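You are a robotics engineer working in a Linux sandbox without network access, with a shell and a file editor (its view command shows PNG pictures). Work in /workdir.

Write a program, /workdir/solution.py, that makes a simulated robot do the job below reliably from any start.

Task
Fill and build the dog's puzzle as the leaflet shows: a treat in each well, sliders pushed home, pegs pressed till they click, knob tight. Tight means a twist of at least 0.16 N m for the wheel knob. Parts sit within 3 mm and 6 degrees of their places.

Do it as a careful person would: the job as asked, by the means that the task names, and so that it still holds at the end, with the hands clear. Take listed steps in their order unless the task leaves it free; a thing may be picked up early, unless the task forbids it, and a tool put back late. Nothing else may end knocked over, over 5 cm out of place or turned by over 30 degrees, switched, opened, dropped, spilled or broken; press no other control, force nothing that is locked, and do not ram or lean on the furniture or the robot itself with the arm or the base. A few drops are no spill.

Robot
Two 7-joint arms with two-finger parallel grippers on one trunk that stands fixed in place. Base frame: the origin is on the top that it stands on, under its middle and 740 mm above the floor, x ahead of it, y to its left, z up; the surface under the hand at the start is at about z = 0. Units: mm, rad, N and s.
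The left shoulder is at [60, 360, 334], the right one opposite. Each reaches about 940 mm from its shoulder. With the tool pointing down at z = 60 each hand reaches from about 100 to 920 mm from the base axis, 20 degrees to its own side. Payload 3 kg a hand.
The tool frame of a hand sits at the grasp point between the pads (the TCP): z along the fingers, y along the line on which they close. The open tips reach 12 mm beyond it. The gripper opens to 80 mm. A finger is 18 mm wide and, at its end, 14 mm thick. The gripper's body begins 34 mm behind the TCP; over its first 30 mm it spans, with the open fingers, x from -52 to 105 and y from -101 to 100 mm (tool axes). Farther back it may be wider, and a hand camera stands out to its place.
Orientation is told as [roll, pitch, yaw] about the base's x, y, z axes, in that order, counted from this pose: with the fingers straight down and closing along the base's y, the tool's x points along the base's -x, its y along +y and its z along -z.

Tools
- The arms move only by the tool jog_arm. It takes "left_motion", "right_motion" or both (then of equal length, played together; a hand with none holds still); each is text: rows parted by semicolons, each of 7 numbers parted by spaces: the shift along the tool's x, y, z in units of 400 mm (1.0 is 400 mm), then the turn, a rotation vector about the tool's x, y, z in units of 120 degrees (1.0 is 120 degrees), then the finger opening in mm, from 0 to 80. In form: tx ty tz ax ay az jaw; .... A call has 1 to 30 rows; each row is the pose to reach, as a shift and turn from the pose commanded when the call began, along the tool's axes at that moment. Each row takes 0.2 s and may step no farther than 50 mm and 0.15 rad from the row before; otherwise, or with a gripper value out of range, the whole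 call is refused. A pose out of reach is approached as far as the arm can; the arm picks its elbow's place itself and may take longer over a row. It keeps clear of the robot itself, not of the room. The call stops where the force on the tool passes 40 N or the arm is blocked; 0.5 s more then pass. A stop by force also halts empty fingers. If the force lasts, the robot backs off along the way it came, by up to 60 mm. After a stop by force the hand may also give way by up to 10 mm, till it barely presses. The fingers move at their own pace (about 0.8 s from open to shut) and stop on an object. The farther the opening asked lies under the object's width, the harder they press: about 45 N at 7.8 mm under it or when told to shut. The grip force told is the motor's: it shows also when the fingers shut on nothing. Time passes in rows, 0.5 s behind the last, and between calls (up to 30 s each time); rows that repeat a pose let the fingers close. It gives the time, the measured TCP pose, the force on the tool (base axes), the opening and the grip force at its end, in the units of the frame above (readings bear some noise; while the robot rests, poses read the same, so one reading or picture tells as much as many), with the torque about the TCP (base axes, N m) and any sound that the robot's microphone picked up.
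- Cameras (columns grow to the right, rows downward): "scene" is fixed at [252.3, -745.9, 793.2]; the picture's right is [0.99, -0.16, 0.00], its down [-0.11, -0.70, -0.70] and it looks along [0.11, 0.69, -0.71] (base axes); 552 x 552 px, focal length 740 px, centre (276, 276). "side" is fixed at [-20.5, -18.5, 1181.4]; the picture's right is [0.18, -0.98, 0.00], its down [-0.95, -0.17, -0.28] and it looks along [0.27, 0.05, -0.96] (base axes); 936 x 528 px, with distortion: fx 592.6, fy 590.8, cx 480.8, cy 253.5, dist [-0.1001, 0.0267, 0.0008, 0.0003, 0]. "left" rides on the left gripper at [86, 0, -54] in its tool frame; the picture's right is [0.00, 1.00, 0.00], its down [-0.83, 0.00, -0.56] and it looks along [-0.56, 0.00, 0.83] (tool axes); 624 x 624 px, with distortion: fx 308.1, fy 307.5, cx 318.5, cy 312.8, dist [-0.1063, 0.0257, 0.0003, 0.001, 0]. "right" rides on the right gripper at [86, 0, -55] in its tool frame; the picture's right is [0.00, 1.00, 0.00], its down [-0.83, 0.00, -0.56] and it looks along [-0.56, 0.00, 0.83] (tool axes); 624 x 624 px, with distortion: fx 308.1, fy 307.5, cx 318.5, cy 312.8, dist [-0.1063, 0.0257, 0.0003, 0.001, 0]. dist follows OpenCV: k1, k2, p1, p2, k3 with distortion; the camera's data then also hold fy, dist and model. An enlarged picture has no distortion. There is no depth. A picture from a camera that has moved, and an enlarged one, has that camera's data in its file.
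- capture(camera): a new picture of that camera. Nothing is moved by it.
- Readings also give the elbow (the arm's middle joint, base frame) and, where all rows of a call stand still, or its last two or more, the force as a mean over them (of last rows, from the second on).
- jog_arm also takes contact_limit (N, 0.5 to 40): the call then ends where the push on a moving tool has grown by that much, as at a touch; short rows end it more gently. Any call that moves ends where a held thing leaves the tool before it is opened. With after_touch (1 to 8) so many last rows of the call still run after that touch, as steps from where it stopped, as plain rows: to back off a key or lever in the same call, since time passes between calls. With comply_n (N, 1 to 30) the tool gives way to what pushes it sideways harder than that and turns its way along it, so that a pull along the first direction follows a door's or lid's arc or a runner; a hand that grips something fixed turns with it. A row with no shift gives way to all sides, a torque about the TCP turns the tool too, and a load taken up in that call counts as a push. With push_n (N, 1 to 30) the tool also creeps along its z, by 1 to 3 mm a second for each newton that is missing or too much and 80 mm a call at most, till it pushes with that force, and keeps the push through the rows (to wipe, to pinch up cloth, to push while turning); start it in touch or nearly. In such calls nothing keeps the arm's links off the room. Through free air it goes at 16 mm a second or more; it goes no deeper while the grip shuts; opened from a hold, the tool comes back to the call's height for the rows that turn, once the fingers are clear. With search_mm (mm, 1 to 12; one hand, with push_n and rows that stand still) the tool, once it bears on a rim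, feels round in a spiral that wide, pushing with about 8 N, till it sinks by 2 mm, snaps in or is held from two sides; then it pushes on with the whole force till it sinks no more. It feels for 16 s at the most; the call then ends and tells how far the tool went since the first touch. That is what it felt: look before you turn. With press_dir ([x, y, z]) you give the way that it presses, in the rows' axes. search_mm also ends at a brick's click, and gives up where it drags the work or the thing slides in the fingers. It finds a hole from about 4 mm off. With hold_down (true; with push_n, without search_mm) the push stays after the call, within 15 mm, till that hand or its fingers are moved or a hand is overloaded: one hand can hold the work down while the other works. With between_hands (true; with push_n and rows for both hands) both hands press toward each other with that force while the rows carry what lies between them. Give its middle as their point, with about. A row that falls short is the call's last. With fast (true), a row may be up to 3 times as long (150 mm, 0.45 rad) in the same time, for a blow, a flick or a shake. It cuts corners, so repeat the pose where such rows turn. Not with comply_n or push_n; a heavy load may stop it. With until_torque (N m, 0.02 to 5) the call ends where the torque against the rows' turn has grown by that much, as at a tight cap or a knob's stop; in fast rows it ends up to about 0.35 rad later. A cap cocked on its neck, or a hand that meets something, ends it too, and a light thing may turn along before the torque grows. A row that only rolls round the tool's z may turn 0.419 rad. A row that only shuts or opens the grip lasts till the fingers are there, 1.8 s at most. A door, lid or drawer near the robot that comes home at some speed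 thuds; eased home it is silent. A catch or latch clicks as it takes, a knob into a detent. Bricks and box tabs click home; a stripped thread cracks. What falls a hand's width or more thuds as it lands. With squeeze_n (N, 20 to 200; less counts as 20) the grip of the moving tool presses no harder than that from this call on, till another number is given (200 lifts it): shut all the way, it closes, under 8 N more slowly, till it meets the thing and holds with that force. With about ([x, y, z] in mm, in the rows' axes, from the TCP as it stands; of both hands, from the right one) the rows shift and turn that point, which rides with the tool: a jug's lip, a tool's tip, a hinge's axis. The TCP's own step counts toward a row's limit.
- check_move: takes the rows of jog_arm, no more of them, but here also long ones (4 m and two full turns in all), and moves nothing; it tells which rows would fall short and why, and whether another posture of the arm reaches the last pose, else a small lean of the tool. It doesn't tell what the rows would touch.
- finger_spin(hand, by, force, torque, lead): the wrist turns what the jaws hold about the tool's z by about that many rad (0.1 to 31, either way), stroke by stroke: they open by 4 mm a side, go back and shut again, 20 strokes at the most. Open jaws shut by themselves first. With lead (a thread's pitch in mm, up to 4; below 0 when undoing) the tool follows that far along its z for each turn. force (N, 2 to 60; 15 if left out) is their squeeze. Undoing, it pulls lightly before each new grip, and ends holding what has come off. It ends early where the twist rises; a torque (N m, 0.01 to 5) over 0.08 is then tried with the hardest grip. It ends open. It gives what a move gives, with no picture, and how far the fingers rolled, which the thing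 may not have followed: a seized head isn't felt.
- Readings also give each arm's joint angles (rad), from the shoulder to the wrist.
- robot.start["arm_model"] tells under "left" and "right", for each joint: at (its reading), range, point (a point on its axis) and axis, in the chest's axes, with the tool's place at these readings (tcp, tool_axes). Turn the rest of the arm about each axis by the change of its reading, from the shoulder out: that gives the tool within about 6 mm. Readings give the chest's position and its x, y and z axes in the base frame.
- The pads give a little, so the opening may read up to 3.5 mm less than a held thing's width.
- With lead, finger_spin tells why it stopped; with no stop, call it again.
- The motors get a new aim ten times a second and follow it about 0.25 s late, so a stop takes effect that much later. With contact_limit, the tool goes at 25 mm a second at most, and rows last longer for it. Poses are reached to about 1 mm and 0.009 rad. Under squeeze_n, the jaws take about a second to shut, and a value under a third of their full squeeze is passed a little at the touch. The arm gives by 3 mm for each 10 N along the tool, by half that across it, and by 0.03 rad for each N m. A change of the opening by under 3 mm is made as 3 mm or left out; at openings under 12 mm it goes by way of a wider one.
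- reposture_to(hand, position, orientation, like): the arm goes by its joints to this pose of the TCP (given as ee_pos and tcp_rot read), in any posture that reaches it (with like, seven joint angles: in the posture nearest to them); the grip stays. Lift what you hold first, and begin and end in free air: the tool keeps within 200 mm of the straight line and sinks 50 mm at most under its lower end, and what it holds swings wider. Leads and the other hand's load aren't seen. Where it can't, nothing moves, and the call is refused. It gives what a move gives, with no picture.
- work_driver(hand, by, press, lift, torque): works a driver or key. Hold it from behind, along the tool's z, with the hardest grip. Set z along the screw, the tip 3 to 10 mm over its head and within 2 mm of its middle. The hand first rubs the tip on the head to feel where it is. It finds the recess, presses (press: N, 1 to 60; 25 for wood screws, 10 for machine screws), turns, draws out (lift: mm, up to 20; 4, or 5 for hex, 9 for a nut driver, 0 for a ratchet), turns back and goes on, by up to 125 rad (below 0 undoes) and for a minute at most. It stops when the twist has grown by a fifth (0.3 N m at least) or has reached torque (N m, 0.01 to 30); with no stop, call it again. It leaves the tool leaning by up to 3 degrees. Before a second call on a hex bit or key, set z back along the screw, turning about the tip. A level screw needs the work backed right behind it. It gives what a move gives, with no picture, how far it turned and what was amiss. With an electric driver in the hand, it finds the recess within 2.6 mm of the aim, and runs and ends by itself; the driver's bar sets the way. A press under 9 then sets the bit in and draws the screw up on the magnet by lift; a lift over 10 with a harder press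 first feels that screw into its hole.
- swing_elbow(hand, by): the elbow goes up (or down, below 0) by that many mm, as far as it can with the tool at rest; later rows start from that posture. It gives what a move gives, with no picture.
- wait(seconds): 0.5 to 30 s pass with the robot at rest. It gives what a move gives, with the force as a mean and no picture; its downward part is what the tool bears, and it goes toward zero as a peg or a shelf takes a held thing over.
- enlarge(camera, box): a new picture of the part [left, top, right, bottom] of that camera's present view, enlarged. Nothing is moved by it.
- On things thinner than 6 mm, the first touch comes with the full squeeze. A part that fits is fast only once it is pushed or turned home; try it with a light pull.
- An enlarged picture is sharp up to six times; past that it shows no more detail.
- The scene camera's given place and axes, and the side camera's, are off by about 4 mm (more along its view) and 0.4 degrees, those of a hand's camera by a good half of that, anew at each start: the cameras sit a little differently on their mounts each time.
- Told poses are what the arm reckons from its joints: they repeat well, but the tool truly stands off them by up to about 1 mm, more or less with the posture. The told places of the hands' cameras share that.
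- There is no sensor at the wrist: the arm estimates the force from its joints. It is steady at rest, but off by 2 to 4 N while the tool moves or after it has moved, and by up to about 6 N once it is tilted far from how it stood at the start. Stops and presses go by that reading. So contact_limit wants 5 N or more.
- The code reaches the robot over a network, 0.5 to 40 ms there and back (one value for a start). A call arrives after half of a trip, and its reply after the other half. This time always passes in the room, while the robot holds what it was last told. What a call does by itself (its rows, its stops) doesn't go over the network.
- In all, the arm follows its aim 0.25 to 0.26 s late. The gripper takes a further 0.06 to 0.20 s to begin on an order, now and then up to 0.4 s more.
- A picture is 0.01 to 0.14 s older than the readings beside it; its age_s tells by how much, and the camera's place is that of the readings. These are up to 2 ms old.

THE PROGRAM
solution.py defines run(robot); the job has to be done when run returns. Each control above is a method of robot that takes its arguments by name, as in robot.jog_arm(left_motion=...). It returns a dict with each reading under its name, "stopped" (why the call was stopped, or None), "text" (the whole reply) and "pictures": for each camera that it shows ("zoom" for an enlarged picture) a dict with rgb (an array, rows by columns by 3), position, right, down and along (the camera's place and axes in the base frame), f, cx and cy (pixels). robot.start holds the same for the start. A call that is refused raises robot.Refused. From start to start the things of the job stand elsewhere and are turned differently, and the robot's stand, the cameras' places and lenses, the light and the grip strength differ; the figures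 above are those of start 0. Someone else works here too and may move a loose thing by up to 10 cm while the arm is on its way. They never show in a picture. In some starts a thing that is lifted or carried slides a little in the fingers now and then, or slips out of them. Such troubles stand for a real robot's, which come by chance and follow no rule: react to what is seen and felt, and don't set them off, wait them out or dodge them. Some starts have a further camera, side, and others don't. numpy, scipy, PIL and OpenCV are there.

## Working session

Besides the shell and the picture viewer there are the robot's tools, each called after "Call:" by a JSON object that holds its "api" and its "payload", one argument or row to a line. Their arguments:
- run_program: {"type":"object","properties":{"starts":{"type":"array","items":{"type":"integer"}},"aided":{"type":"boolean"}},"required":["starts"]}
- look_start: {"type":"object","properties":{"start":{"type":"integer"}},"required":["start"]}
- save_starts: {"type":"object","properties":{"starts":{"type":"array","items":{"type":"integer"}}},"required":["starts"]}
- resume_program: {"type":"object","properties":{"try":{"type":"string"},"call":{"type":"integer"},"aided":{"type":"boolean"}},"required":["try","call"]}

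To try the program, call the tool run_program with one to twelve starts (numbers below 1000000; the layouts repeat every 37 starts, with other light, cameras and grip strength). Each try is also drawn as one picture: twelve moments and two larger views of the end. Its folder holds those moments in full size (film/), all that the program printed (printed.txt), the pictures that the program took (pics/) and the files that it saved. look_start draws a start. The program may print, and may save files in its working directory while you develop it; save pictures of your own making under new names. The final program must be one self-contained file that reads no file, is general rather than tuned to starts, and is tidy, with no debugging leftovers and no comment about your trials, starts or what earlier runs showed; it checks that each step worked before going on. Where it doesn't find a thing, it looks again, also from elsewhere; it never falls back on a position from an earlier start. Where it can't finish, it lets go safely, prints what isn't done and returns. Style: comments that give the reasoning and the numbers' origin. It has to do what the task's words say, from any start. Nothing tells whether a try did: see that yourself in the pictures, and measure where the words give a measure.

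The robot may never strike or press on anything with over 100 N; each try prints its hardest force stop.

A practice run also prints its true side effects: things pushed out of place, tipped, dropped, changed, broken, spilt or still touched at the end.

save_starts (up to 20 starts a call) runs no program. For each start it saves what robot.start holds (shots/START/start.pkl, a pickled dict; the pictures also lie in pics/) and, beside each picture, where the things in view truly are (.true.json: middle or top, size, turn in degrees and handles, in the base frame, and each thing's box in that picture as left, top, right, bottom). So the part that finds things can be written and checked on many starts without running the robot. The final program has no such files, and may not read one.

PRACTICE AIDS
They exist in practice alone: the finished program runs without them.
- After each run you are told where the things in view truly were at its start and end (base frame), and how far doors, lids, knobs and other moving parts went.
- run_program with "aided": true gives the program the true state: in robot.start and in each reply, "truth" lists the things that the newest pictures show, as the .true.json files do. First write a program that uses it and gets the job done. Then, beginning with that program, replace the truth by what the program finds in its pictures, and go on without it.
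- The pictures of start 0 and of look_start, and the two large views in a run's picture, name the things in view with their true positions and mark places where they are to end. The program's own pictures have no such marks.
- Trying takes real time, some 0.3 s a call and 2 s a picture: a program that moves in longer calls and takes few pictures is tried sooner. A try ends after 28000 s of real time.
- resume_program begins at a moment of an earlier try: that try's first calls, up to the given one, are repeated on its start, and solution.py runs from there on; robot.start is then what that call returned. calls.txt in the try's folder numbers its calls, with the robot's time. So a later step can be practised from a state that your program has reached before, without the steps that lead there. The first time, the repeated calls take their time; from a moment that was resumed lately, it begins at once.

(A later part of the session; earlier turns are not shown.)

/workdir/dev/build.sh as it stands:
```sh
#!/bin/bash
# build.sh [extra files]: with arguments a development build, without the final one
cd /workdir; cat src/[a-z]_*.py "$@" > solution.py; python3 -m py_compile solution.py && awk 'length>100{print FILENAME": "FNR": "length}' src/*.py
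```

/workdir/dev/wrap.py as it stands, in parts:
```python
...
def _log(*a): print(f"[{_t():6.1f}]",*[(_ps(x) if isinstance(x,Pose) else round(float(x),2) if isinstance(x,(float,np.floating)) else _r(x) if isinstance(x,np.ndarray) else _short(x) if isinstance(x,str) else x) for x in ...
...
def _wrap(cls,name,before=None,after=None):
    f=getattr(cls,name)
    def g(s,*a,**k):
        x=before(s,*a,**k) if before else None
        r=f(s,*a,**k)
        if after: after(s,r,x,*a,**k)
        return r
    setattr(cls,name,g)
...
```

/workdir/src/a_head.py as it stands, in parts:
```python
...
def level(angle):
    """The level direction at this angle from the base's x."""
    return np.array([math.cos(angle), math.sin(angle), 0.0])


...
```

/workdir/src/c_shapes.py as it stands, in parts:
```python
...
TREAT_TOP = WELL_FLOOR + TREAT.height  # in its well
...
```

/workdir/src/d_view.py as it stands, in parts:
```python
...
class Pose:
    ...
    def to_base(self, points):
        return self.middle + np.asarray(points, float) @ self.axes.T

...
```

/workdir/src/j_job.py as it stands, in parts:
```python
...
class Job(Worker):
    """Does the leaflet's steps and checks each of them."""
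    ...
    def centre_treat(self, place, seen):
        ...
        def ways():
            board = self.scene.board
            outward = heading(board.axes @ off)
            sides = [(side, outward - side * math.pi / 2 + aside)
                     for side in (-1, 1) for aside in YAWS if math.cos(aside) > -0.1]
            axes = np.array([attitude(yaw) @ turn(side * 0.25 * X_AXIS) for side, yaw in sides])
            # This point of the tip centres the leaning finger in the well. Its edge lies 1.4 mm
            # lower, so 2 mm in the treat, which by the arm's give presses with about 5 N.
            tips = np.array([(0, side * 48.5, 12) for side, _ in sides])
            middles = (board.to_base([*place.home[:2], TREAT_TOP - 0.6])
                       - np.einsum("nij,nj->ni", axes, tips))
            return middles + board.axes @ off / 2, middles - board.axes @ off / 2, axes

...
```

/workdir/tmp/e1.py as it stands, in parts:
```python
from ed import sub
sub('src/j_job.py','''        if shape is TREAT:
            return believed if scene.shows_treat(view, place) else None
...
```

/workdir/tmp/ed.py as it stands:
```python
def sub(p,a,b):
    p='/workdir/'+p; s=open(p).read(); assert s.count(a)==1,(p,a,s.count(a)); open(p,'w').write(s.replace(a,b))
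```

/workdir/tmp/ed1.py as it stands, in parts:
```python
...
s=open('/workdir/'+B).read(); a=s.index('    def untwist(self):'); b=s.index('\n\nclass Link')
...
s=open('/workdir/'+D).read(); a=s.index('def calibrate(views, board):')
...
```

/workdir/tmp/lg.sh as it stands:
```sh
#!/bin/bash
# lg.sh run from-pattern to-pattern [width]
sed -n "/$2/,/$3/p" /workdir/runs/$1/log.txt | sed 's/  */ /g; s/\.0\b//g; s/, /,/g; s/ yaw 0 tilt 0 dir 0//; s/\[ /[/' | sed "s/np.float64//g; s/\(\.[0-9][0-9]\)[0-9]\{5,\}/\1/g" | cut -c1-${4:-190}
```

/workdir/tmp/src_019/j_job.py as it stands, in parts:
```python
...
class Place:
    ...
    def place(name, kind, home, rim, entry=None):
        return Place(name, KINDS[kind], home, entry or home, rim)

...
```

```bash
cd /workdir; grep -E -A9 'NUDGE' runs/037_start395/log.txt | grep -E 'NUDGE|approach|lower|call|inspect|check' | sed 's/  */ /g; s/, /,/g; s/ q \[.*//; s/ yaw 0.0 tilt 0 dir 0//' | cut -c1-200; grep -E 'inspect v.* treat [45]' runs/037_start395/log.txt | cut -c1-160
```

```text
[ 52.4] NUDGE treat 1 [-3.6,0.9,7.5]
[ 58.2] approach right [282.8,8.4,46.5] yaw 75 lean 0 hover 106.53 cost 3.0 ok
[ 59.9] approach right [283.2,19.6,46.5] yaw 91 lean 0 hover 106.53 cost 2.2 ok
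[ 62.9] lower right err [0.2,0.4,1.1] F [0.1,0.3,4.8]
[ 65.2] inspect v33 treat 1 -> [-0.5,70.2,16.0] [([-0.2,70.5,16.0],113.7,0)]
treat 1 True 1; [ 65.2] ==== treat 2 attempt 0 call 60
[ 88.1] NUDGE treat 2 [3.3,0.2,7.5]
[ 89.9] approach left [192.7,9.2,46.5] yaw -148 lean 0 hover 106.53 cost 2.1 ok
[ 93.0] call jog_arm left {'contact_limit': 8.0} stopped in row 5 (left hand): the force on the tool changed by as much as was asked; the commanded pose now lies on the row's line,as far along as the 
[ 93.0] lower left err [1.1,0.0,2.3] F [0.3,0.8,0.5]
[ 95.5] inspect v41 treat 2 -> [-27.5,24.6,16.0] [([-27.1,25.1,16.0],145.1,0)]
treat 2 True 1; [ 95.5] ==== treat 3 attempt 0 call 85
[ 100.2] approach left [435.1,115.2,17.0] yaw -120 lean -0 hover 77.0 cost 0.17 ok
[ 113.8] NUDGE treat 3 [1.0,3.7,7.5]
[ 115.6] approach left [246.8,-64.0,46.5] yaw -30 lean 0 hover 106.53 cost 2.11 ok
[ 118.4] lower left err [-0.2,0.2,1.7] F [0.4,0.4,4.0]
[ 120.7] inspect v48 treat 3 -> [27.0,24.6,16.0] [([26.7,24.1,16.0],44.1,0)]
treat 3 True 1; [ 120.7] ==== treat 4 attempt 0 call 107
[ 127.4] approach left [601.7,212.5,18.9] yaw 90 lean 15 hover 78.92 cost 0.5 ok
[ 183.0] NUDGE treat 6 [3.1,1.3,7.5]
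[ 189.5] approach left [171.3,-76.2,46.5] yaw 23 lean -0 hover 106.53 cost 0.0 ok
[ 193.2] lower left err [-0.0,-0.6,1.8] F [-1.7,1.2,2.5]
[ 195.5] inspect v65 treat 6 -> [-54.1,-63.9,16.0] [([-53.6,-64.5,16.0],123.1,0)]
treat 6 True 1; [ 195.5] ==== treat 7 attempt 0 call 161
[ 199.3] approach left [228.7,89.2,17.0] yaw 45 lean -0 hover 77.0 cost 1.26 ok
[ 211.8] NUDGE treat 7 [-0.4,2.8,7.5]
[ 213.5] approach left [258.4,-155.2,46.5] yaw 24 lean -0 hover 106.53 cost 0.0 ok
[ 216.7] call jog_arm left {'contact_limit': 8.0} stopped in row 5 (left hand): the force on the tool changed by as much as was asked; the commanded pose now lies on the row's line,as far along as the
[ 216.7] lower left err [0.4,-0.2,2.2] F [-1.1,1.2,1.0]
[ 219.1] inspect v72 treat 7 -> [-0.3,-63.6,16.0] [([-0.2,-63.7,16.0],-26.9,0)]
treat 7 True 1; [ 219.1] ==== treat 8 attempt 0 call 183
[ 224.7] call swing_elbow right {'by': 19.849310604894526} at [324.3,-687.0,351.2] F [-0.4,1.4,0.3] q3 -0.43
[ 240.2] NUDGE treat 8 [-0.6,-3.0,7.5]
[ 244.6] call swing_elbow left {'by': 32.64023608203365} at [325.0,688.2,351.2] F [0.2,-0.6,-0.8] q3 -0.4
[ 248.0] approach left [303.6,-75.1,46.5] yaw -12 lean 0 hover 106.53 cost 0.0 ok
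[ 250.9] lower left err [-0.3,-0.6,1.6] F [-1.0,-0.5,3.0]
[ 253.1] inspect v79 treat 8 -> [54.1,-64.1,16.0] [([55.0,-65.0,16.0],8.1,0)]
[ 142.4]   inspect v53 treat 4 -> [-119.4, 63.5, 16.0] yaw 0.0 tilt 0 dir 0 [([-118.9, 63.0, 16.0], 176.2, 0)]
[ 165.4]   inspect v58 treat 5 -> [115.9, 62.1, 16.0] yaw 0.0 tilt 0 dir 0 [([116.2, 62.5, 16.0], 167.7, 0)]
```

```bash
cd /workdir/tmp; python - <<'E'
from ed import sub
sub('src/j_job.py','''            # This point of the tip centres the leaning finger in the well. Its edge lies 1.4 mm
            # lower, so 2 mm in the treat, which by the arm's give presses with about 5 N.
            tips = np.array([(0, side * 48.5, 12) for side, _ in sides])
            middles = (board.to_base([*place.home[:2], TREAT_TOP - 0.6])
                       - np.einsum("nij,nj->ni", axes, tips))
''','''            # This point of the tip centres the leaning finger in the well. Its edge lies 1.4 mm
            # lower, which by the arm's give presses on the treat with about 4 N.
            tips = np.array([(0, side * 48.5, 12) for side, _ in sides])
            middles = board.to_base([*place.home[:2], TREAT_TOP]) - np.einsum("nij,nj->ni", axes, tips)
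''')
sub('src/j_job.py','''            middles = board.to_base([*place.home[:2], TREAT_TOP]) - np.einsum("nij,nj->ni", axes, tips)
''','''            top = board.to_base([*place.home[:2], TREAT_TOP])
            middles = top - np.einsum("nij,nj->ni", axes, tips)
''')
E
cd ..; cat > dev/t_off.py <<'E'

_g0=Job.goal; _off={}
def _goal(s,place,attempt):
    g=_g0(s,place,attempt)
    if place.name in('treat 4','treat 5','treat 1'):
        rnd=np.random.default_rng(abs(int(s.scene.board.middle[0]*7))+int(place.name[-1]))
        g.foot=g.foot+_off.setdefault(place.name,2.9*level(rnd.uniform(0,6.3)))
    return g
Job.goal=_goal
_wrap(Job,'centre_treat',lambda s,p,seen:_log('  NUDGE',p.name,seen.middle-p.home))
E
dev/build.sh dev/wrap.py dev/t_off.py
```

```text
(no output)
```

Call:
{"api": "run_program", "payload": {
  "starts": [395,396,397,398,399,400,401,403],
  "aided": true
}}

```text
start 395: the program ran to its end; ended at 725 s after 586 calls; force stops 0; side effects: none; picture: runs/038_start395/film.png
truly, at the start (base frame, mm): puzzle board middle [241.0, -53.0, 37.0], turned 0.0 degrees; round dog treat middle [405.0, 346.0, 11.0], turned -108.0 degrees; round dog treat middle [436.0, 116.0, 8.0], turned -31.0 degrees; round dog treat middle [229.0, 91.0, 8.0], turned -15.0 degrees; round dog treat middle [177.0, 100.0, 8.0], turned 40.0 degrees; round dog treat middle [338.0, 270.0, 16.0], turned -173.0 degrees; round dog treat middle [602.0, 211.0, 8.0], turned -65.0 degrees; round dog treat middle [620.0, 267.0, 8.0], turned -155.0 degrees; round dog treat middle [512.0, 446.0, 8.0], turned -172.0 degrees; window wheel middle [468.0, 215.0, 11.0], turned -90.0 degrees; wheel collar middle [489.0, 127.0, 5.0], turned 19.0 degrees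; puzzle slider middle [499.0, -28.0, 14.0], turned -77.0 degrees; puzzle slider middle [524.0, -414.0, 14.0], turned 90.0 degrees; red cone middle [265.0, -392.0, 21.0], turned -19.0 degrees; yellow cone middle [500.0, -112.0, 21.0], turned 144.0 degrees; blue cone middle [179.0, -237.0, 21.0], turned -91.0 degrees
truly, at the end (base frame, mm): puzzle board middle [241.0, -52.0, 37.0], turned 0.0 degrees; round dog treat middle [189.0, -116.0, 16.0], turned 123.0 degrees; round dog treat middle [268.0, -27.0, 16.0], turned -46.0 degrees; round dog treat middle [295.0, -116.0, 16.0], turned -76.0 degrees; round dog treat middle [241.0, -117.0, 16.0], turned 37.0 degrees; round dog treat middle [359.0, 10.0, 16.0], turned 156.0 degrees; round dog treat middle [123.0, 13.0, 16.0], turned 175.0 degrees; round dog treat middle [214.0, -28.0, 16.0], turned 144.0 degrees; round dog treat middle [241.0, 18.0, 16.0], turned 113.0 degrees; window wheel middle [241.0, -12.0, 42.0], turned 0.0 degrees; wheel collar middle [240.0, -12.0, 58.0], turned 19.0 degrees; puzzle slider middle [123.0, 10.0, 45.0], turned 180.0 degrees; puzzle slider middle [358.0, 11.0, 45.0], turned -180.0 degrees; red cone middle [187.0, -117.0, 45.0], turned 26.0 degrees; yellow cone middle [241.0, -117.0, 45.0], turned 83.0 degrees; blue cone middle [295.0, -117.0, 45.0], turned -91.0 degrees
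treat 4: no hand reaches the treat 4
treat 4: no hand reaches the treat 4
treat 4: no hand reaches the treat 4
wheel: the wheel stays 42.0 mm above its seat
The puzzle is filled and built.
 t 724.6

start 396: the program ran to its end; ended at 745 s after 620 calls; force stops 1, the hardest at 40 N; side effects: none; picture: runs/038_start396/film.png
truly, at the start (base frame, mm): puzzle board middle [409.0, -25.0, 37.0], turned -90.0 degrees; round dog treat middle [355.0, 261.0, 16.0], turned 20.0 degrees; round dog treat middle [643.0, 179.0, 8.0], turned -135.0 degrees; round dog treat middle [148.0, 135.0, 8.0], turned 151.0 degrees; round dog treat middle [220.0, 265.0, 8.0], turned -142.0 degrees; round dog treat middle [293.0, 252.0, 16.0], turned 39.0 degrees; round dog treat middle [470.0, 378.0, 8.0], turned -164.0 degrees; round dog treat middle [602.0, 315.0, 8.0], turned 20.0 degrees; round dog treat middle [208.0, 174.0, 8.0], turned 108.0 degrees; window wheel middle [455.0, 216.0, 11.0], turned -84.0 degrees; wheel collar middle [228.0, 379.0, 5.0], turned -153.0 degrees; puzzle slider middle [419.0, -278.0, 14.0], turned 64.0 degrees; puzzle slider middle [274.0, -323.0, 14.0], turned 171.0 degrees; red cone middle [549.0, -269.0, 21.0], turned 155.0 degrees; yellow cone middle [198.0, -135.0, 21.0], turned -75.0 degrees; blue cone middle [286.0, -407.0, 21.0], turned -139.0 degrees
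truly, at the end (base frame, mm): puzzle board middle [408.0, -20.0, 37.0], turned -90.0 degrees; round dog treat middle [471.0, 97.0, 16.0], turned -11.0 degrees; round dog treat middle [432.0, -48.0, 16.0], turned -163.0 degrees; round dog treat middle [344.0, 33.0, 16.0], turned 146.0 degrees; round dog treat middle [344.0, -75.0, 16.0], turned -52.0 degrees; round dog treat middle [468.0, -139.0, 16.0], turned -6.0 degrees; round dog treat middle [432.0, 6.0, 16.0], turned 138.0 degrees; round dog treat middle [479.0, -22.0, 16.0], turned 36.0 degrees; round dog treat middle [344.0, -21.0, 16.0], turned 63.0 degrees; window wheel middle [448.0, -22.0, 42.0], turned -90.0 degrees; wheel collar middle [447.0, -21.0, 58.0], turned 176.0 degrees; puzzle slider middle [471.0, 97.0, 45.0], turned 89.0 degrees; puzzle slider middle [469.0, -139.0, 45.0], turned 89.0 degrees; red cone middle [344.0, 34.0, 45.0], turned -175.0 degrees; yellow cone middle [344.0, -20.0, 45.0], turned -46.0 degrees; blue cone middle [343.0, -74.0, 45.0], turned -79.0 degrees
treat 6: the treat slipped out of the fingers
second slider: the slider stays 5.1 mm above its seat
second slider: the slider stays 3.4 mm above its seat
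second slider: the slider stays 4.2 mm above its seat
The puzzle is filled and built.
 t 745.3

start 397: the program ran to its end; ended at 735 s after 581 calls; force stops 0; side effects: none; picture: runs/038_start397/film.png
truly, at the start (base frame, mm): puzzle board middle [376.0, 66.0, 37.0], turned -89.0 degrees; round dog treat middle [413.0, 472.0, 8.0], turned 132.0 degrees; round dog treat middle [535.0, 508.0, 8.0], turned -80.0 degrees; round dog treat middle [241.0, 530.0, 8.0], turned 100.0 degrees; round dog treat middle [223.0, 251.0, 8.0], turned 59.0 degrees; round dog treat middle [145.0, 481.0, 8.0], turned 94.0 degrees; round dog treat middle [632.0, 401.0, 8.0], turned 109.0 degrees; round dog treat middle [223.0, 472.0, 8.0], turned 124.0 degrees; round dog treat middle [279.0, 402.0, 16.0], turned 144.0 degrees; window wheel middle [498.0, 342.0, 11.0], turned 87.0 degrees; wheel collar middle [481.0, 440.0, 5.0], turned 108.0 degrees; puzzle slider middle [217.0, -213.0, 14.0], turned -71.0 degrees; puzzle slider middle [190.0, -67.0, 14.0], turned 141.0 degrees; red cone middle [234.0, -367.0, 21.0], turned 22.0 degrees; yellow cone middle [303.0, -154.0, 21.0], turned -99.0 degrees; blue cone middle [492.0, -356.0, 21.0], turned 122.0 degrees
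truly, at the end (base frame, mm): puzzle board middle [374.0, 68.0, 37.0], turned -89.0 degrees; round dog treat middle [397.0, 95.0, 16.0], turned 73.0 degrees; round dog treat middle [445.0, 69.0, 16.0], turned -110.0 degrees; round dog treat middle [309.0, 121.0, 16.0], turned -4.0 degrees; round dog treat middle [438.0, -51.0, 16.0], turned -1.0 degrees; round dog treat middle [310.0, 12.0, 16.0], turned -56.0 degrees; round dog treat middle [398.0, 42.0, 16.0], turned 65.0 degrees; round dog treat middle [309.0, 66.0, 16.0], turned -27.0 degrees; round dog treat middle [435.0, 185.0, 16.0], turned 108.0 degrees; window wheel middle [414.0, 68.0, 42.0], turned -89.0 degrees; wheel collar middle [414.0, 68.0, 58.0], turned 64.0 degrees; puzzle slider middle [439.0, -50.0, 45.0], turned -89.0 degrees; puzzle slider middle [434.0, 187.0, 45.0], turned -89.0 degrees; red cone middle [308.0, 121.0, 45.0], turned -116.0 degrees; yellow cone middle [310.0, 66.0, 45.0], turned -84.0 degrees; blue cone middle [311.0, 12.0, 45.0], turned -179.0 degrees
collar: the collar is no longer where it was seen
The puzzle is filled and built.
 t 735.2

start 398: the program ran to its end; ended at 789 s after 611 calls; force stops 1, the hardest at 40 N; side effects: none; picture: runs/038_start398/film.png
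truly, at the start (base frame, mm): puzzle board middle [400.0, -139.0, 37.0], turned -90.0 degrees; round dog treat middle [434.0, 289.0, 8.0], turned 6.0 degrees; round dog treat middle [515.0, 314.0, 8.0], turned 9.0 degrees; round dog treat middle [294.0, 134.0, 16.0], turned -120.0 degrees; round dog treat middle [275.0, 67.0, 11.0], turned 180.0 degrees; round dog treat middle [529.0, 176.0, 8.0], turned -87.0 degrees; round dog treat middle [437.0, 243.0, 8.0], turned -129.0 degrees; round dog treat middle [550.0, -98.0, 8.0], turned 161.0 degrees; round dog treat middle [547.0, -145.0, 8.0], turned -138.0 degrees; window wheel middle [485.0, 91.0, 11.0], turned -92.0 degrees; wheel collar middle [122.0, 211.0, 5.0], turned -36.0 degrees; puzzle slider middle [214.0, -119.0, 14.0], turned -63.0 degrees; puzzle slider middle [241.0, -198.0, 14.0], turned 3.0 degrees; red cone middle [589.0, -478.0, 21.0], turned 34.0 degrees; yellow cone middle [651.0, -315.0, 21.0], turned 74.0 degrees; blue cone middle [222.0, -450.0, 21.0], turned 24.0 degrees
truly, at the end (base frame, mm): puzzle board middle [396.0, -126.0, 37.0], turned -90.0 degrees; round dog treat middle [459.0, -8.0, 16.0], turned -34.0 degrees; round dog treat middle [468.0, -128.0, 16.0], turned 5.0 degrees; round dog treat middle [459.0, -245.0, 16.0], turned -177.0 degrees; round dog treat middle [334.0, -180.0, 16.0], turned -168.0 degrees; round dog treat middle [420.0, -153.0, 16.0], turned -161.0 degrees; round dog treat middle [334.0, -72.0, 16.0], turned -107.0 degrees; round dog treat middle [333.0, -126.0, 16.0], turned -153.0 degrees; window wheel middle [437.0, -126.0, 42.0], turned -91.0 degrees; wheel collar middle [436.0, -126.0, 58.0], turned 9.0 degrees; puzzle slider middle [458.0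, -8.0, 45.0], turned -90.0 degrees; puzzle slider middle [459.0, -244.0, 45.0], turned 90.0 degrees; red cone middle [332.0, -72.0, 45.0], turned 95.0 degrees; yellow cone middle [333.0, -125.0, 45.0], turned -121.0 degrees; blue cone middle [332.0, -180.0, 45.0], turned 84.0 degrees; wheel knob middle [436.0, -126.0, 72.0], turned 31.0 degrees
treat 4: the treat is no longer where it was seen
second slider: the slider stays 6.6 mm above its seat
second slider: the slider stays 4.6 mm above its seat
second slider: the slider stays 4.5 mm above its seat
The puzzle is filled and built.
 t 789.1

start 399: the program ran to its end; ended at 771 s after 636 calls; force stops 0; side effects: none; picture: runs/038_start399/film.png
truly, at the start (base frame, mm): puzzle board middle [403.0, -75.0, 37.0], turned -84.0 degrees; round dog treat middle [252.0, 374.0, 11.0], turned -121.0 degrees; round dog treat middle [423.0, 300.0, 8.0], turned -114.0 degrees; round dog treat middle [411.0, 243.0, 8.0], turned 147.0 degrees; round dog treat middle [261.0, 168.0, 16.0], turned -178.0 degrees; round dog treat middle [240.0, 78.0, 8.0], turned 176.0 degrees; round dog treat middle [289.0, 239.0, 16.0], turned -160.0 degrees; round dog treat middle [348.0, 209.0, 8.0], turned 147.0 degrees; round dog treat middle [560.0, 25.0, 8.0], turned -149.0 degrees; window wheel middle [569.0, 259.0, 11.0], turned 139.0 degrees; wheel collar middle [433.0, 151.0, 5.0], turned 88.0 degrees; puzzle slider middle [581.0, -337.0, 14.0], turned -30.0 degrees; puzzle slider middle [365.0, -338.0, 14.0], turned -139.0 degrees; red cone middle [340.0, -514.0, 21.0], turned -26.0 degrees; yellow cone middle [139.0, -162.0, 21.0], turned 104.0 degrees; blue cone middle [444.0, -332.0, 21.0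], turned 134.0 degrees
truly, at the end (base frame, mm): puzzle board middle [401.0, -74.0, 37.0], turned -83.0 degrees; round dog treat middle [338.0, -81.0, 16.0], turned 167.0 degrees; round dog treat middle [429.0, -98.0, 16.0], turned -144.0 degrees; round dog treat middle [423.0, -45.0, 16.0], turned 133.0 degrees; round dog treat middle [332.0, -27.0, 16.0], turned -164.0 degrees; round dog treat middle [477.0, -185.0, 16.0], turned 116.0 degrees; round dog treat middle [344.0, -134.0, 16.0], turned 171.0 degrees; round dog treat middle [449.0, 49.0, 16.0], turned 119.0 degrees; round dog treat middle [472.0, -64.0, 16.0], turned -136.0 degrees; window wheel middle [442.0, -70.0, 42.0], turned -82.0 degrees; wheel collar middle [441.0, -70.0, 58.0], turned 59.0 degrees; puzzle slider middle [477.0, -184.0, 45.0], turned 97.0 degrees; puzzle slider middle [450.0, 51.0, 45.0], turned -83.0 degrees; red cone middle [332.0, -28.0, 45.0], turned 48.0 degrees; yellow cone middle [337.0, -81.0, 45.0], turned 134.0 degrees; blue cone middle [344.0, -135.0, 45.0], turned 74.0 degrees
treat 2: the fingers stopped at 0 mm, not on the treat
The puzzle is filled and built.
 t 771.4

start 400: the program ran to its end; ended at 778 s after 646 calls; force stops 1, the hardest at 40 N; side effects: none; picture: runs/038_start400/film.png
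truly, at the start (base frame, mm): puzzle board middle [320.0, -175.0, 37.0], turned -164.0 degrees; round dog treat middle [273.0, 361.0, 8.0], turned -108.0 degrees; round dog treat middle [180.0, 41.0, 8.0], turned 68.0 degrees; round dog treat middle [392.0, 215.0, 10.0], turned 111.0 degrees; round dog treat middle [483.0, 359.0, 8.0], turned 39.0 degrees; round dog treat middle [355.0, 356.0, 8.0], turned -56.0 degrees; round dog treat middle [415.0, 23.0, 8.0], turned -162.0 degrees; round dog treat middle [300.0, 25.0, 8.0], turned 143.0 degrees; round dog treat middle [116.0, 203.0, 8.0], turned 89.0 degrees; window wheel middle [522.0, 150.0, 11.0], turned -147.0 degrees; wheel collar middle [97.0, 85.0, 5.0], turned 122.0 degrees; puzzle slider middle [410.0, -429.0, 14.0], turned -92.0 degrees; puzzle slider middle [358.0, -511.0, 14.0], turned 101.0 degrees; red cone middle [380.0, -365.0, 21.0], turned -20.0 degrees; yellow cone middle [245.0, -366.0, 21.0], turned -33.0 degrees; blue cone middle [541.0, -349.0, 21.0], turned 25.0 degrees
truly, at the end (base frame, mm): puzzle board middle [319.0, -175.0, 37.0], turned -164.0 degrees; round dog treat middle [302.0, -115.0, 16.0], turned -77.0 degrees; round dog treat middle [223.0, -267.0, 16.0], turned 98.0 degrees; round dog treat middle [355.0, -99.0, 16.0], turned 127.0 degrees; round dog treat middle [300.0, -206.0, 16.0], turned -36.0 degrees; round dog treat middle [449.0, -203.0, 16.0], turned -116.0 degrees; round dog treat middle [352.0, -192.0, 16.0], turned -116.0 degrees; round dog treat middle [338.0, -243.0, 16.0], turned 142.0 degrees; round dog treat middle [251.0, -129.0, 16.0], turned 146.0 degrees; window wheel middle [330.0, -214.0, 42.0], turned -164.0 degrees; wheel collar middle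 [330.0, -214.0, 58.0], turned 92.0 degrees; puzzle slider middle [451.0, -203.0, 45.0], turned 16.0 degrees; puzzle slider middle [223.0, -267.0, 45.0], turned -164.0 degrees; red cone middle [354.0, -99.0, 45.0], turned -25.0 degrees; yellow cone middle [302.0, -114.0, 45.0], turned -2.0 degrees; blue cone middle [250.0, -128.0, 45.0], turned 70.0 degrees
treat 1: no hand reaches the treat 1
treat 5: no hand reaches the treat 5
treat 5: no hand reaches the treat 5
The puzzle is filled and built.
 t 778.0

start 401: the program ran to its end; ended at 689 s after 549 calls; force stops 0; side effects: none; picture: runs/038_start401/film.png
truly, at the start (base frame, mm): puzzle board middle [388.0, -30.0, 37.0], turned -90.0 degrees; round dog treat middle [308.0, 362.0, 16.0], turned 162.0 degrees; round dog treat middle [486.0, 297.0, 8.0], turned 87.0 degrees; round dog treat middle [329.0, 158.0, 8.0], turned 58.0 degrees; round dog treat middle [576.0, 369.0, 8.0], turned -107.0 degrees; round dog treat middle [195.0, 190.0, 8.0], turned 143.0 degrees; round dog treat middle [237.0, 65.0, 8.0], turned -155.0 degrees; round dog treat middle [535.0, 54.0, 8.0], turned 81.0 degrees; round dog treat middle [423.0, 299.0, 8.0], turned 72.0 degrees; window wheel middle [451.0, 207.0, 11.0], turned -104.0 degrees; wheel collar middle [404.0, 436.0, 5.0], turned -21.0 degrees; puzzle slider middle [232.0, -150.0, 14.0], turned -93.0 degrees; puzzle slider middle [393.0, -442.0, 14.0], turned 100.0 degrees; red cone middle [286.0, -244.0, 21.0], turned 4.0 degrees; yellow cone middle [557.0, -150.0, 21.0], turned 7.0 degrees; blue cone middle [201.0, -40.0, 21.0], turned 45.0 degrees
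truly, at the end (base frame, mm): puzzle board middle [387.0, -29.0, 37.0], turned -90.0 degrees; round dog treat middle [323.0, -30.0, 16.0], turned 134.0 degrees; round dog treat middle [412.0, -3.0, 16.0], turned 12.0 degrees; round dog treat middle [450.0, -148.0, 16.0], turned 14.0 degrees; round dog treat middle [458.0, -29.0, 16.0], turned -122.0 degrees; round dog treat middle [324.0, 25.0, 16.0], turned -123.0 degrees; round dog treat middle [412.0, -56.0, 16.0], turned 130.0 degrees; round dog treat middle [448.0, 89.0, 16.0], turned 41.0 degrees; window wheel middle [427.0, -29.0, 42.0], turned -89.0 degrees; wheel collar middle [427.0, -29.0, 58.0], turned -80.0 degrees; puzzle slider middle [449.0, 89.0, 45.0], turned -90.0 degrees; puzzle slider middle [450.0, -147.0, 45.0], turned 90.0 degrees; red cone middle [323.0, 24.0, 45.0], turned 34.0 degrees; yellow cone middle [323.0, -30.0, 45.0], turned -37.0 degrees; blue cone middle [323.0, -84.0, 45.0], turned 46.0 degrees; wheel knob middle [427.0, -29.0, 72.0], turned 114.0 degrees
second slider: the slider stays 2.1 mm above its seat
The puzzle is filled and built.
 t 688.7

start 403: the program ran to its end; ended at 741 s after 575 calls; force stops 0; side effects: none; picture: runs/038_start403/film.png
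truly, at the start (base frame, mm): puzzle board middle [378.0, 31.0, 37.0], turned 84.0 degrees; round dog treat middle [411.0, 367.0, 8.0], turned 63.0 degrees; round dog treat middle [525.0, 268.0, 8.0], turned -84.0 degrees; round dog treat middle [114.0, 63.0, 8.0], turned -98.0 degrees; round dog treat middle [271.0, 487.0, 8.0], turned 126.0 degrees; round dog treat middle [267.0, 305.0, 16.0], turned -1.0 degrees; round dog treat middle [533.0, 367.0, 8.0], turned 32.0 degrees; round dog treat middle [456.0, 461.0, 8.0], turned 33.0 degrees; round dog treat middle [75.0, 223.0, 8.0], turned -89.0 degrees; window wheel middle [423.0, 266.0, 11.0], turned -89.0 degrees; wheel collar middle [490.0, 523.0, 5.0], turned -100.0 degrees; puzzle slider middle [205.0, -477.0, 14.0], turned -30.0 degrees; puzzle slider middle [132.0, -224.0, 14.0], turned 90.0 degrees; red cone middle [561.0, -265.0, 21.0], turned -34.0 degrees; yellow cone middle [466.0, -377.0, 21.0], turned -16.0 degrees; blue cone middle [351.0, -327.0, 21.0], turned -119.0 degrees
truly, at the end (base frame, mm): puzzle board middle [375.0, 34.0, 37.0], turned 82.0 degrees; round dog treat middle [299.0, -76.0, 16.0], turned 0.0 degrees; round dog treat middle [303.0, 44.0, 16.0], turned -88.0 degrees; round dog treat middle [431.0, -28.0, 16.0], turned -177.0 degrees; round dog treat middle [439.0, 25.0, 16.0], turned 51.0 degrees; round dog treat middle [328.0, 158.0, 16.0], turned -35.0 degrees; round dog treat middle [347.0, 10.0, 16.0], turned -61.0 degrees; round dog treat middle [354.0, 62.0, 16.0], turned 17.0 degrees; round dog treat middle [445.0, 79.0, 16.0], turned -74.0 degrees; window wheel middle [335.0, 38.0, 42.0], turned 83.0 degrees; wheel collar middle [335.0, 38.0, 58.0], turned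 -176.0 degrees; puzzle slider middle [298.0, -75.0, 45.0], turned 82.0 degrees; puzzle slider middle [329.0, 159.0, 45.0], turned 82.0 degrees; red cone middle [431.0, -29.0, 45.0], turned 11.0 degrees; yellow cone middle [438.0, 25.0, 45.0], turned 29.0 degrees; blue cone middle [445.0, 78.0, 45.0], turned -89.0 degrees
first slider: the slider stays 5.4 mm above its seat
first slider: the slider stays 4.2 mm above its seat
first slider: the slider can't be put there as it is held
blue cone: the blue cone is no longer where it was seen
The puzzle is filled and built.
 t 740.8
```

```bash
cd /workdir; for s in 396 398; do echo "--- $s"; tmp/lg.sh 038_start$s '==== second slider attempt 0' '==== first peg' 230 | grep -v -E ' plan | check ' | sed 's/ q \[.*//' | head -64; done
```

```text
--- 396
[483.1] ==== second slider attempt 0 call 291
[487.8] approach left [274.8,-323.6,24.4] yaw -8 lean 15 hover 84.42 cost 0.52 ok
[487.8] locate v115 slider [273.3,-323.4,13.2] -> [275.7,-322.7,13.2] yaw -8.6 tilt 0 dir 0 0.78 0.98 [([274,-323,14],171,0)] 0.2s
[491.8] lower left err [0.1,0.3,-0] F [-1.8,-0.2,0.6]
[494.6] grip slider gap 25.2 load [-1.8,0,11.3] 
[496.6] approach left [364.7,-143.4,55.6] yaw -90 lean 15 hover 115.6 cost 0.26 ok
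[496.6] board [116] [409.4,-23.2] -89.74 score 0.88 moved [0.3,0.8] [([408,-24,37],-90,0)]
[496.6] load v117 [1.4,-0.6,9.1] change [3.2,-0.6,-2.2] [-0,-5.7,0] score [0.71,0.71,0.82] base [363.4,-140.5,108] yaw -89.8 tilt 6 dir 90 [([363,-143,105],90,0)]
[499.5] call jog_arm left {'contact_limit': 8} stopped in row 3 (left hand): the force on the tool changed by as much as was asked; the commanded pose now lies on the row's line,as far along as the tool got at [365.7,-144.9,59.9] 
[499.5] lower left err [0.2,1,7.7] F [-0.2,0.3,-0.5]
[505.2] call jog_arm left {'push_n': 8,'search_mm': 3.5,'press_dir': [-0.35,-0.00,0.93]} the left tool went since the first touch: [-0.1,0.8,-1.9] | stopped in row 2 (left hand): it sank and bears again,or is held from two sides; 
second slider: the slider stays 5.1 mm above its seat
[506.4] ==== second slider attempt 1 call 305
[507.7] call swing_elbow left {'by': 28.33} at [365.4,-145.7,160.3] F [-0.8,-1.5,-0.7] q3 0.45
[508.5] approach left [365.5,-145.9,52.2] yaw -90 lean 21 hover 112.21 cost 0.56 ok
[508.5] board [118] [408.9,-22.5] -89.84 score 0.88 moved [-0.4,0.7] [([408,-24,37],-90,0)]
[508.5] load v119 [1.1,-0.5,9.5] change [-0.3,0.1,0.4] [0,2.8,-0] score [0.71,0.76,0.83] base [365.1,-142.7,103.4] yaw -89.9 tilt 3 dir -92 [([364,-144,101],90,7)]
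[511.1] call jog_arm left {'contact_limit': 8} stopped in row 3 (left hand): the force on the tool changed by as much as was asked; the commanded pose now lies on the row's line,as far along as the tool got at [365.2,-143.5,60.7] 
[511.1] lower left err [0.4,1.1,7.8] F [0,-0.5,1.1]
[520.1] call jog_arm left {'push_n': 8,'search_mm': 3.5,'press_dir': [-0.30,0.00,0.95]} the left tool went since the first touch: [-2.2,0.4,-4.1] | stopped in row 2 (left hand): it sank and bears again,or is held from two sides; t
second slider: the slider stays 3.4 mm above its seat
[521.3] ==== second slider attempt 2 call 313
[522.1] approach left [364.8,-144.6,52.9] yaw -90 lean 18 hover 112.92 cost 0.51 ok
[522.1] board [120] [408.7,-21.8] -89.98 score 0.9 moved [-0.3,0.8] [([408,-23,37],-90,0)]
[522.1] load v121 [1.7,-0.5,8.8] change [0.6,-0,-0.7] [0,-1.9,-0] score [0.74,0.71,0.81] base [364.6,-141.2,105.8] yaw -90 tilt 2 dir 87 [([364,-143,102],90,4)]
[524.7] call jog_arm left {'contact_limit': 8} stopped in row 3 (left hand): the force on the tool changed by as much as was asked; the commanded pose now lies on the row's line,as far along as the tool got at [363.9,-143.9,59.5] 
[524.7] lower left err [-0.3,0.5,7.5] F [-0.9,0.3,0.9]
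[535.2] call jog_arm left {'push_n': 8,'search_mm': 3.5,'press_dir': [-0.33,-6.76e-18,0.94]} the left tool went since the first touch: [-6.8,3.3,-0.4] at [357.6,-141.1,56.2] F [-3.4,3.1,9.1] q3 0.39
second slider: the slider stays 4.2 mm above its seat
[536.4] set_down
[537.9] approach left [357.5,-286.6,21.5] yaw -90 lean 20 hover 81.46 cost 0.34 ok
[537.9] load v123 [-0.2,0.1,10] change [-2,0.6,1.2] [-0,2.2,0] score [0.72,0.78,0.83] base [357.2,-284,71.3] yaw -90.2 tilt 2 dir -95 [([355,-285,70],90,4)]
[540.5] lower left err [0.3,-0.4,1.2] F [-0.6,-1,3.1]
[543] locate v125 slider [357.3,-282.4,13.2] -> [357,-282.3,13.2] yaw -89.8 tilt 0 dir 0 0.78 0.98 [([356,-283,14],90,0)] 0.3s
[543] ==== second slider attempt 3 call 329
[544.6] approach left [357,-282.3,22.5] yaw -90 lean -0 hover 82.5 cost 0.17 ok
[544.6] locate v127 slider [357,-282.3,13.2] -> [355.9,-283.3,13.2] yaw -89.7 tilt 0 dir 0 0.83 0.96 [([356,-283,14],90,0)] 0.3s
[548.1] lower left err [-0.4,-0,-0.4] F [1.3,-1.7,1.8]
[550.2] grip slider gap 25.9 load [-0.1,0,8.7] 
[551.2] approach left [363.7,-139.7,52.9] yaw -90 lean -0 hover 112.9 cost 0 ok
[551.2] board [128] [408.4,-19.2] -90.41 score 0.79 moved [-0.3,2.6] [([408,-20,37],-90,0)]
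[551.2] load v129 [0.6,0.1,9] change [0.7,0.1,0.3] [0,1.3,-0] score [0.75,0.78,0.8] base [363.4,-139.6,103] yaw -89.9 tilt 1 dir -84 [([363,-140,104],90,0)]
[553.8] lower left err [0.3,0.1,0.9] F [-1.4,-3.6,1.5]
[555.7] board [130] [408.8,-19.5] -90.45 score 0.82 moved [0.4,-0.3] [([408,-20,37],-90,0)]
[555.7] inspect v130 second slider -> [118.3,-44.6,44.2] yaw 0.2 tilt 0 dir 0 0.77 [118.3,-44.6,44.2] yaw 0.2 tilt 0 dir 0 [([118.9,-45.8,45],179.5,0)]
[556.9] approach left [331.3,-136.9,57.5] yaw -90 lean -0 hover 117.5 cost 0 ok
[556.9] board [132] [408.5,-19.7] -90.49 score 0.82 moved [-0.3,-0.2] [([408,-20,37],-90,0)]
[559.7] lower left err [-0.7,-0.1,-0.2] F [-1.1,-0.4,0.4]
[568] board [133] [408.4,-19.3] -90.41 score 0.84 moved [-0.1,0.4] [([408,-20,37],-90,0)]
[568] inspect v133 second slider -> [119,61.6,44.2] yaw 0.5 tilt 0 dir 0 0.66 [119,61.6,44.2] yaw 0.5 tilt 0 dir 0 [([119.3,61.4,45],179.4,0)]
[568] ==== first peg attempt 0 call 355
[732.1] ==== second slider attempt 0 call 505
[734.2] approach left [470.3,-138.4,79.2] yaw -165 lean 17 hover 139.19 cost 0.3 ok
[734.2] board [191] [409.5,-19.2] -90.36 score 0.93 moved [0.2,0.7] [([408,-20,37],-90,0)]
[734.2] inspect v191 second slider -> [117.9,61.2,44.2] yaw -0.2 tilt 0 dir 0 0.7 [117.9,61.2,44.2] yaw -0.2 tilt 0 dir 0 [([119.4,60.3,45],179.4,0)]
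[734.2] ==== first peg attempt 0 call 508
--- 398
[506.6] ==== second slider attempt 0 call 294
[508.8] approach left [241.8,-199.3,22.5] yaw -86 lean -0 hover 82.5 cost 0.25 ok
[508.8] locate v116 slider [241.8,-199.3,13.2] -> [240.4,-193.8,22] yaw 3.4 tilt 0 dir 0 0.66 0.89 [([241,-198,14],3,0)] 0.5s
[512.2] lower left err [0.3,0.1,0.5] F [0.5,0.1,0.3]
[514.3] grip slider gap 13.1 load [-0.2,-0,9.8] 
[516] approach left [352.7,-253.6,54] yaw 1 lean -0 hover 114 cost 0 ok
[516] board [117] [397.5,-134.9] -89.21 score 0.87 moved [1,0.2] [([397,-135,37],-89,0)]
[516] load v118 [-0.2,-0.4,12.8] change [-0.1,-0.4,3.1] [-0,-4,0] score [0.59,0.66,0.72] base [353.3,-254,101.6] yaw 90.3 tilt 4 dir -178 [([357,-253,96],90,0)]
[518.8] call jog_arm left {'contact_limit': 8} stopped in row 3 (left hand): the force on the tool changed by as much as was asked; the commanded pose now lies on the row's line,as far along as the tool got at [354.6,-254.2,63.9] 
[518.8] lower left err [-0.1,-1.1,6.9] F [1,0.4,0.8]
[535.9] call jog_arm left {'push_n': 8,'search_mm': 3.5,'press_dir': [-0.06,0.00,0.99]} the left tool went since the first touch: [-0.6,5.3,-0.4] at [354.6,-249,63.6] F [-2.9,-8.2,7.4] q3 0.15
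second slider: the slider stays 6.6 mm above its seat
[537] ==== second slider attempt 1 call 308
[538] approach left [354.7,-253.1,57] yaw 1 lean 4 hover 117.04 cost 0.07 ok
[538] board [119] [396.4,-128.4] -89.98 score 0.87 moved [-1.1,6.5] [([396,-128,37],-90,0)]
[538] load v120 [-1.2,-0.5,14] change [-0.9,-0.1,1.2] [0,1.2,-0] score [0.65,0.67,0.7] base [355,-254.5,103] yaw 90.7 tilt 1 dir 14 [([358,-254,98],91,3)]
[540.8] call jog_arm left {'contact_limit': 8} stopped in row 3 (left hand): the force on the tool changed by as much as was asked; the commanded pose now lies on the row's line,as far along as the tool got at [351.1,-246.3,63.2] 
[540.8] lower left err [0.2,-0.4,4.9] F [-0.5,1.2,1.9]
[550.5] call jog_arm left {'push_n': 8,'search_mm': 3.5,'press_dir': [-0.04,-0.00,0.99]} the left tool went since the first touch: [-7.8,1.1,-0.2] at [343.3,-245.9,62.9] F [-0.5,-7.8,4.1] q3 0.15
second slider: the slider stays 4.6 mm above its seat
[551.7] ==== second slider attempt 2 call 315
[552.6] approach left [350.9,-245.9,58.3] yaw 0 lean 3 hover 118.29 cost 0.05 ok
[552.6] board [121] [397,-126.8] -90.09 score 0.89 moved [0.6,1.6] [([397,-126,37],-90,0)]
[552.6] load v122 [-1.4,-0.7,13.7] change [-0.3,-0.2,-0.3] [0,0,-0] score [0.69,0.67,0.72] base [351.5,-247.1,104.3] yaw 89.8 tilt 0 dir 126 [([355,-246,101],90,1)]
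[555.5] call jog_arm left {'contact_limit': 8} stopped in row 3 (left hand): the force on the tool changed by as much as was asked; the commanded pose now lies on the row's line,as far along as the tool got at [351.1,-243.9,62.7] 
[555.5] lower left err [0,0.1,4.7] F [0.3,-0.7,0.7]
[564] call jog_arm left {'push_n': 8,'search_mm': 3.5,'press_dir': [-0.04,0.00,0.99]} the left tool went since the first touch: [-3,0.3,0] | stopped in row 2 (left hand): it sank and bears again,or is held from two sides; the comm
second slider: the slider stays 4.5 mm above its seat
[565.1] set_down
[567.1] approach left [478.9,132,27.5] yaw 45 lean 3 hover 87.47 cost 0.05 ok
[567.1] load v124 [-6,0.3,19.8] change [-4.5,1,6.1] [-0,6.7,-0] score [0.66,0.69,0.76] base [483.3,136.2,69.4] yaw 134.8 tilt 6 dir 43 [([482,135,71],135,0)]
[569.6] lower left err [-0.1,0.4,0.2] F [0.8,-0.3,2.3]
[572] locate v126 slider [479.9,132.3,13.2] -> [478,130.3,13.3] yaw 134.8 tilt 0 dir 0 0.72 0.98 [([478,130,14],135,0)] 0.3s
[572] ==== second slider attempt 3 call 331
[573.9] approach left [478,130.3,22.5] yaw 45 lean -0 hover 82.5 cost 0.01 ok
[573.9] locate v128 slider [478,130.3,13.3] -> [477.9,130.5,13.2] yaw 134.9 tilt 0 dir 0 0.66 0.97 [([478,130,14],135,0)] 0.3s
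[577.1] lower left err [-0.1,0.1,0.8] F [-0.5,-0.6,1.3]
[579] grip slider gap 13.3 load [0.1,-0,10.1] 
[581.2] approach left [352,-244.7,54.4] yaw -0 lean -0 hover 114.4 cost 0 ok
[581.2] board [129] [396.5,-125.8] -90.23 score 0.87 moved [-0.5,0.9] [([396,-126,37],-90,0)]
[581.2] load v130 [0.6,0.5,9.5] change [0.5,0.5,-0.7] [-0,1.9,0] score [0.72,0.72,0.76] base [350.6,-244.2,104.6] yaw 89.7 tilt 2 dir 4 [([352,-244,104],90,0)]
[583.7] lower left err [-0.2,-0.1,1.1] F [-1,0.5,4.8]
[585.6] board [131] [396.7,-125.7] -90.35 score 0.85 moved [0.2,0.2] [([396,-126,37],-90,0)]
[585.6] inspect v131 second slider -> [117.4,-44.1,44.2] yaw -3 tilt 0 dir 0 0.66 [117.4,-44.1,44.2] yaw -3 tilt 0 dir 0 [([118.6,-45,45],180.4,0)]
[587.2] approach left [324.9,-243.2,57.5] yaw -0 lean -0 hover 117.5 cost 0 ok
[587.2] board [133] [396.7,-126] -90.38 score 0.87 moved [-0,-0.3] [([396,-126,37],-90,0)]
[589.9] lower left err [-0.3,0.4,-0.3] F [0.3,0.7,2.4]
[598.2] board [134] [396.8,-125.7] -90.42 score 0.9 moved [0.1,0.2] [([396,-126,37],-90,0)]
[598.2] inspect v134 second slider -> [116.8,64.1,44.2] yaw -0 tilt 0 dir 0 0.59 [116.8,64.1,44.2] yaw -0 tilt 0 dir 0 [([117.8,63.1,45],180.4,0)]
[598.2] ==== first peg attempt 0 call 357
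[774.9] ==== second slider attempt 0 call 512
[777.5] approach right [459.4,-243.4,79.2] yaw 120 lean 17 hover 139.19 cost 0.3 ok
[777.5] board [192] [397.9,-126.3] -90 score 0.85 moved [0.4,-0.9] [([396,-126,37],-90,0)]
[777.5] inspect v192 second slider -> [118.2,61.5,44.2] yaw 0.3 tilt 0 dir 0 0.71 [118.2,61.5,44.2] yaw 0.3 tilt 0 dir 0 [([117.7,61.1,45],180,0)]
[777.5] ==== first peg attempt 0 call 515
```

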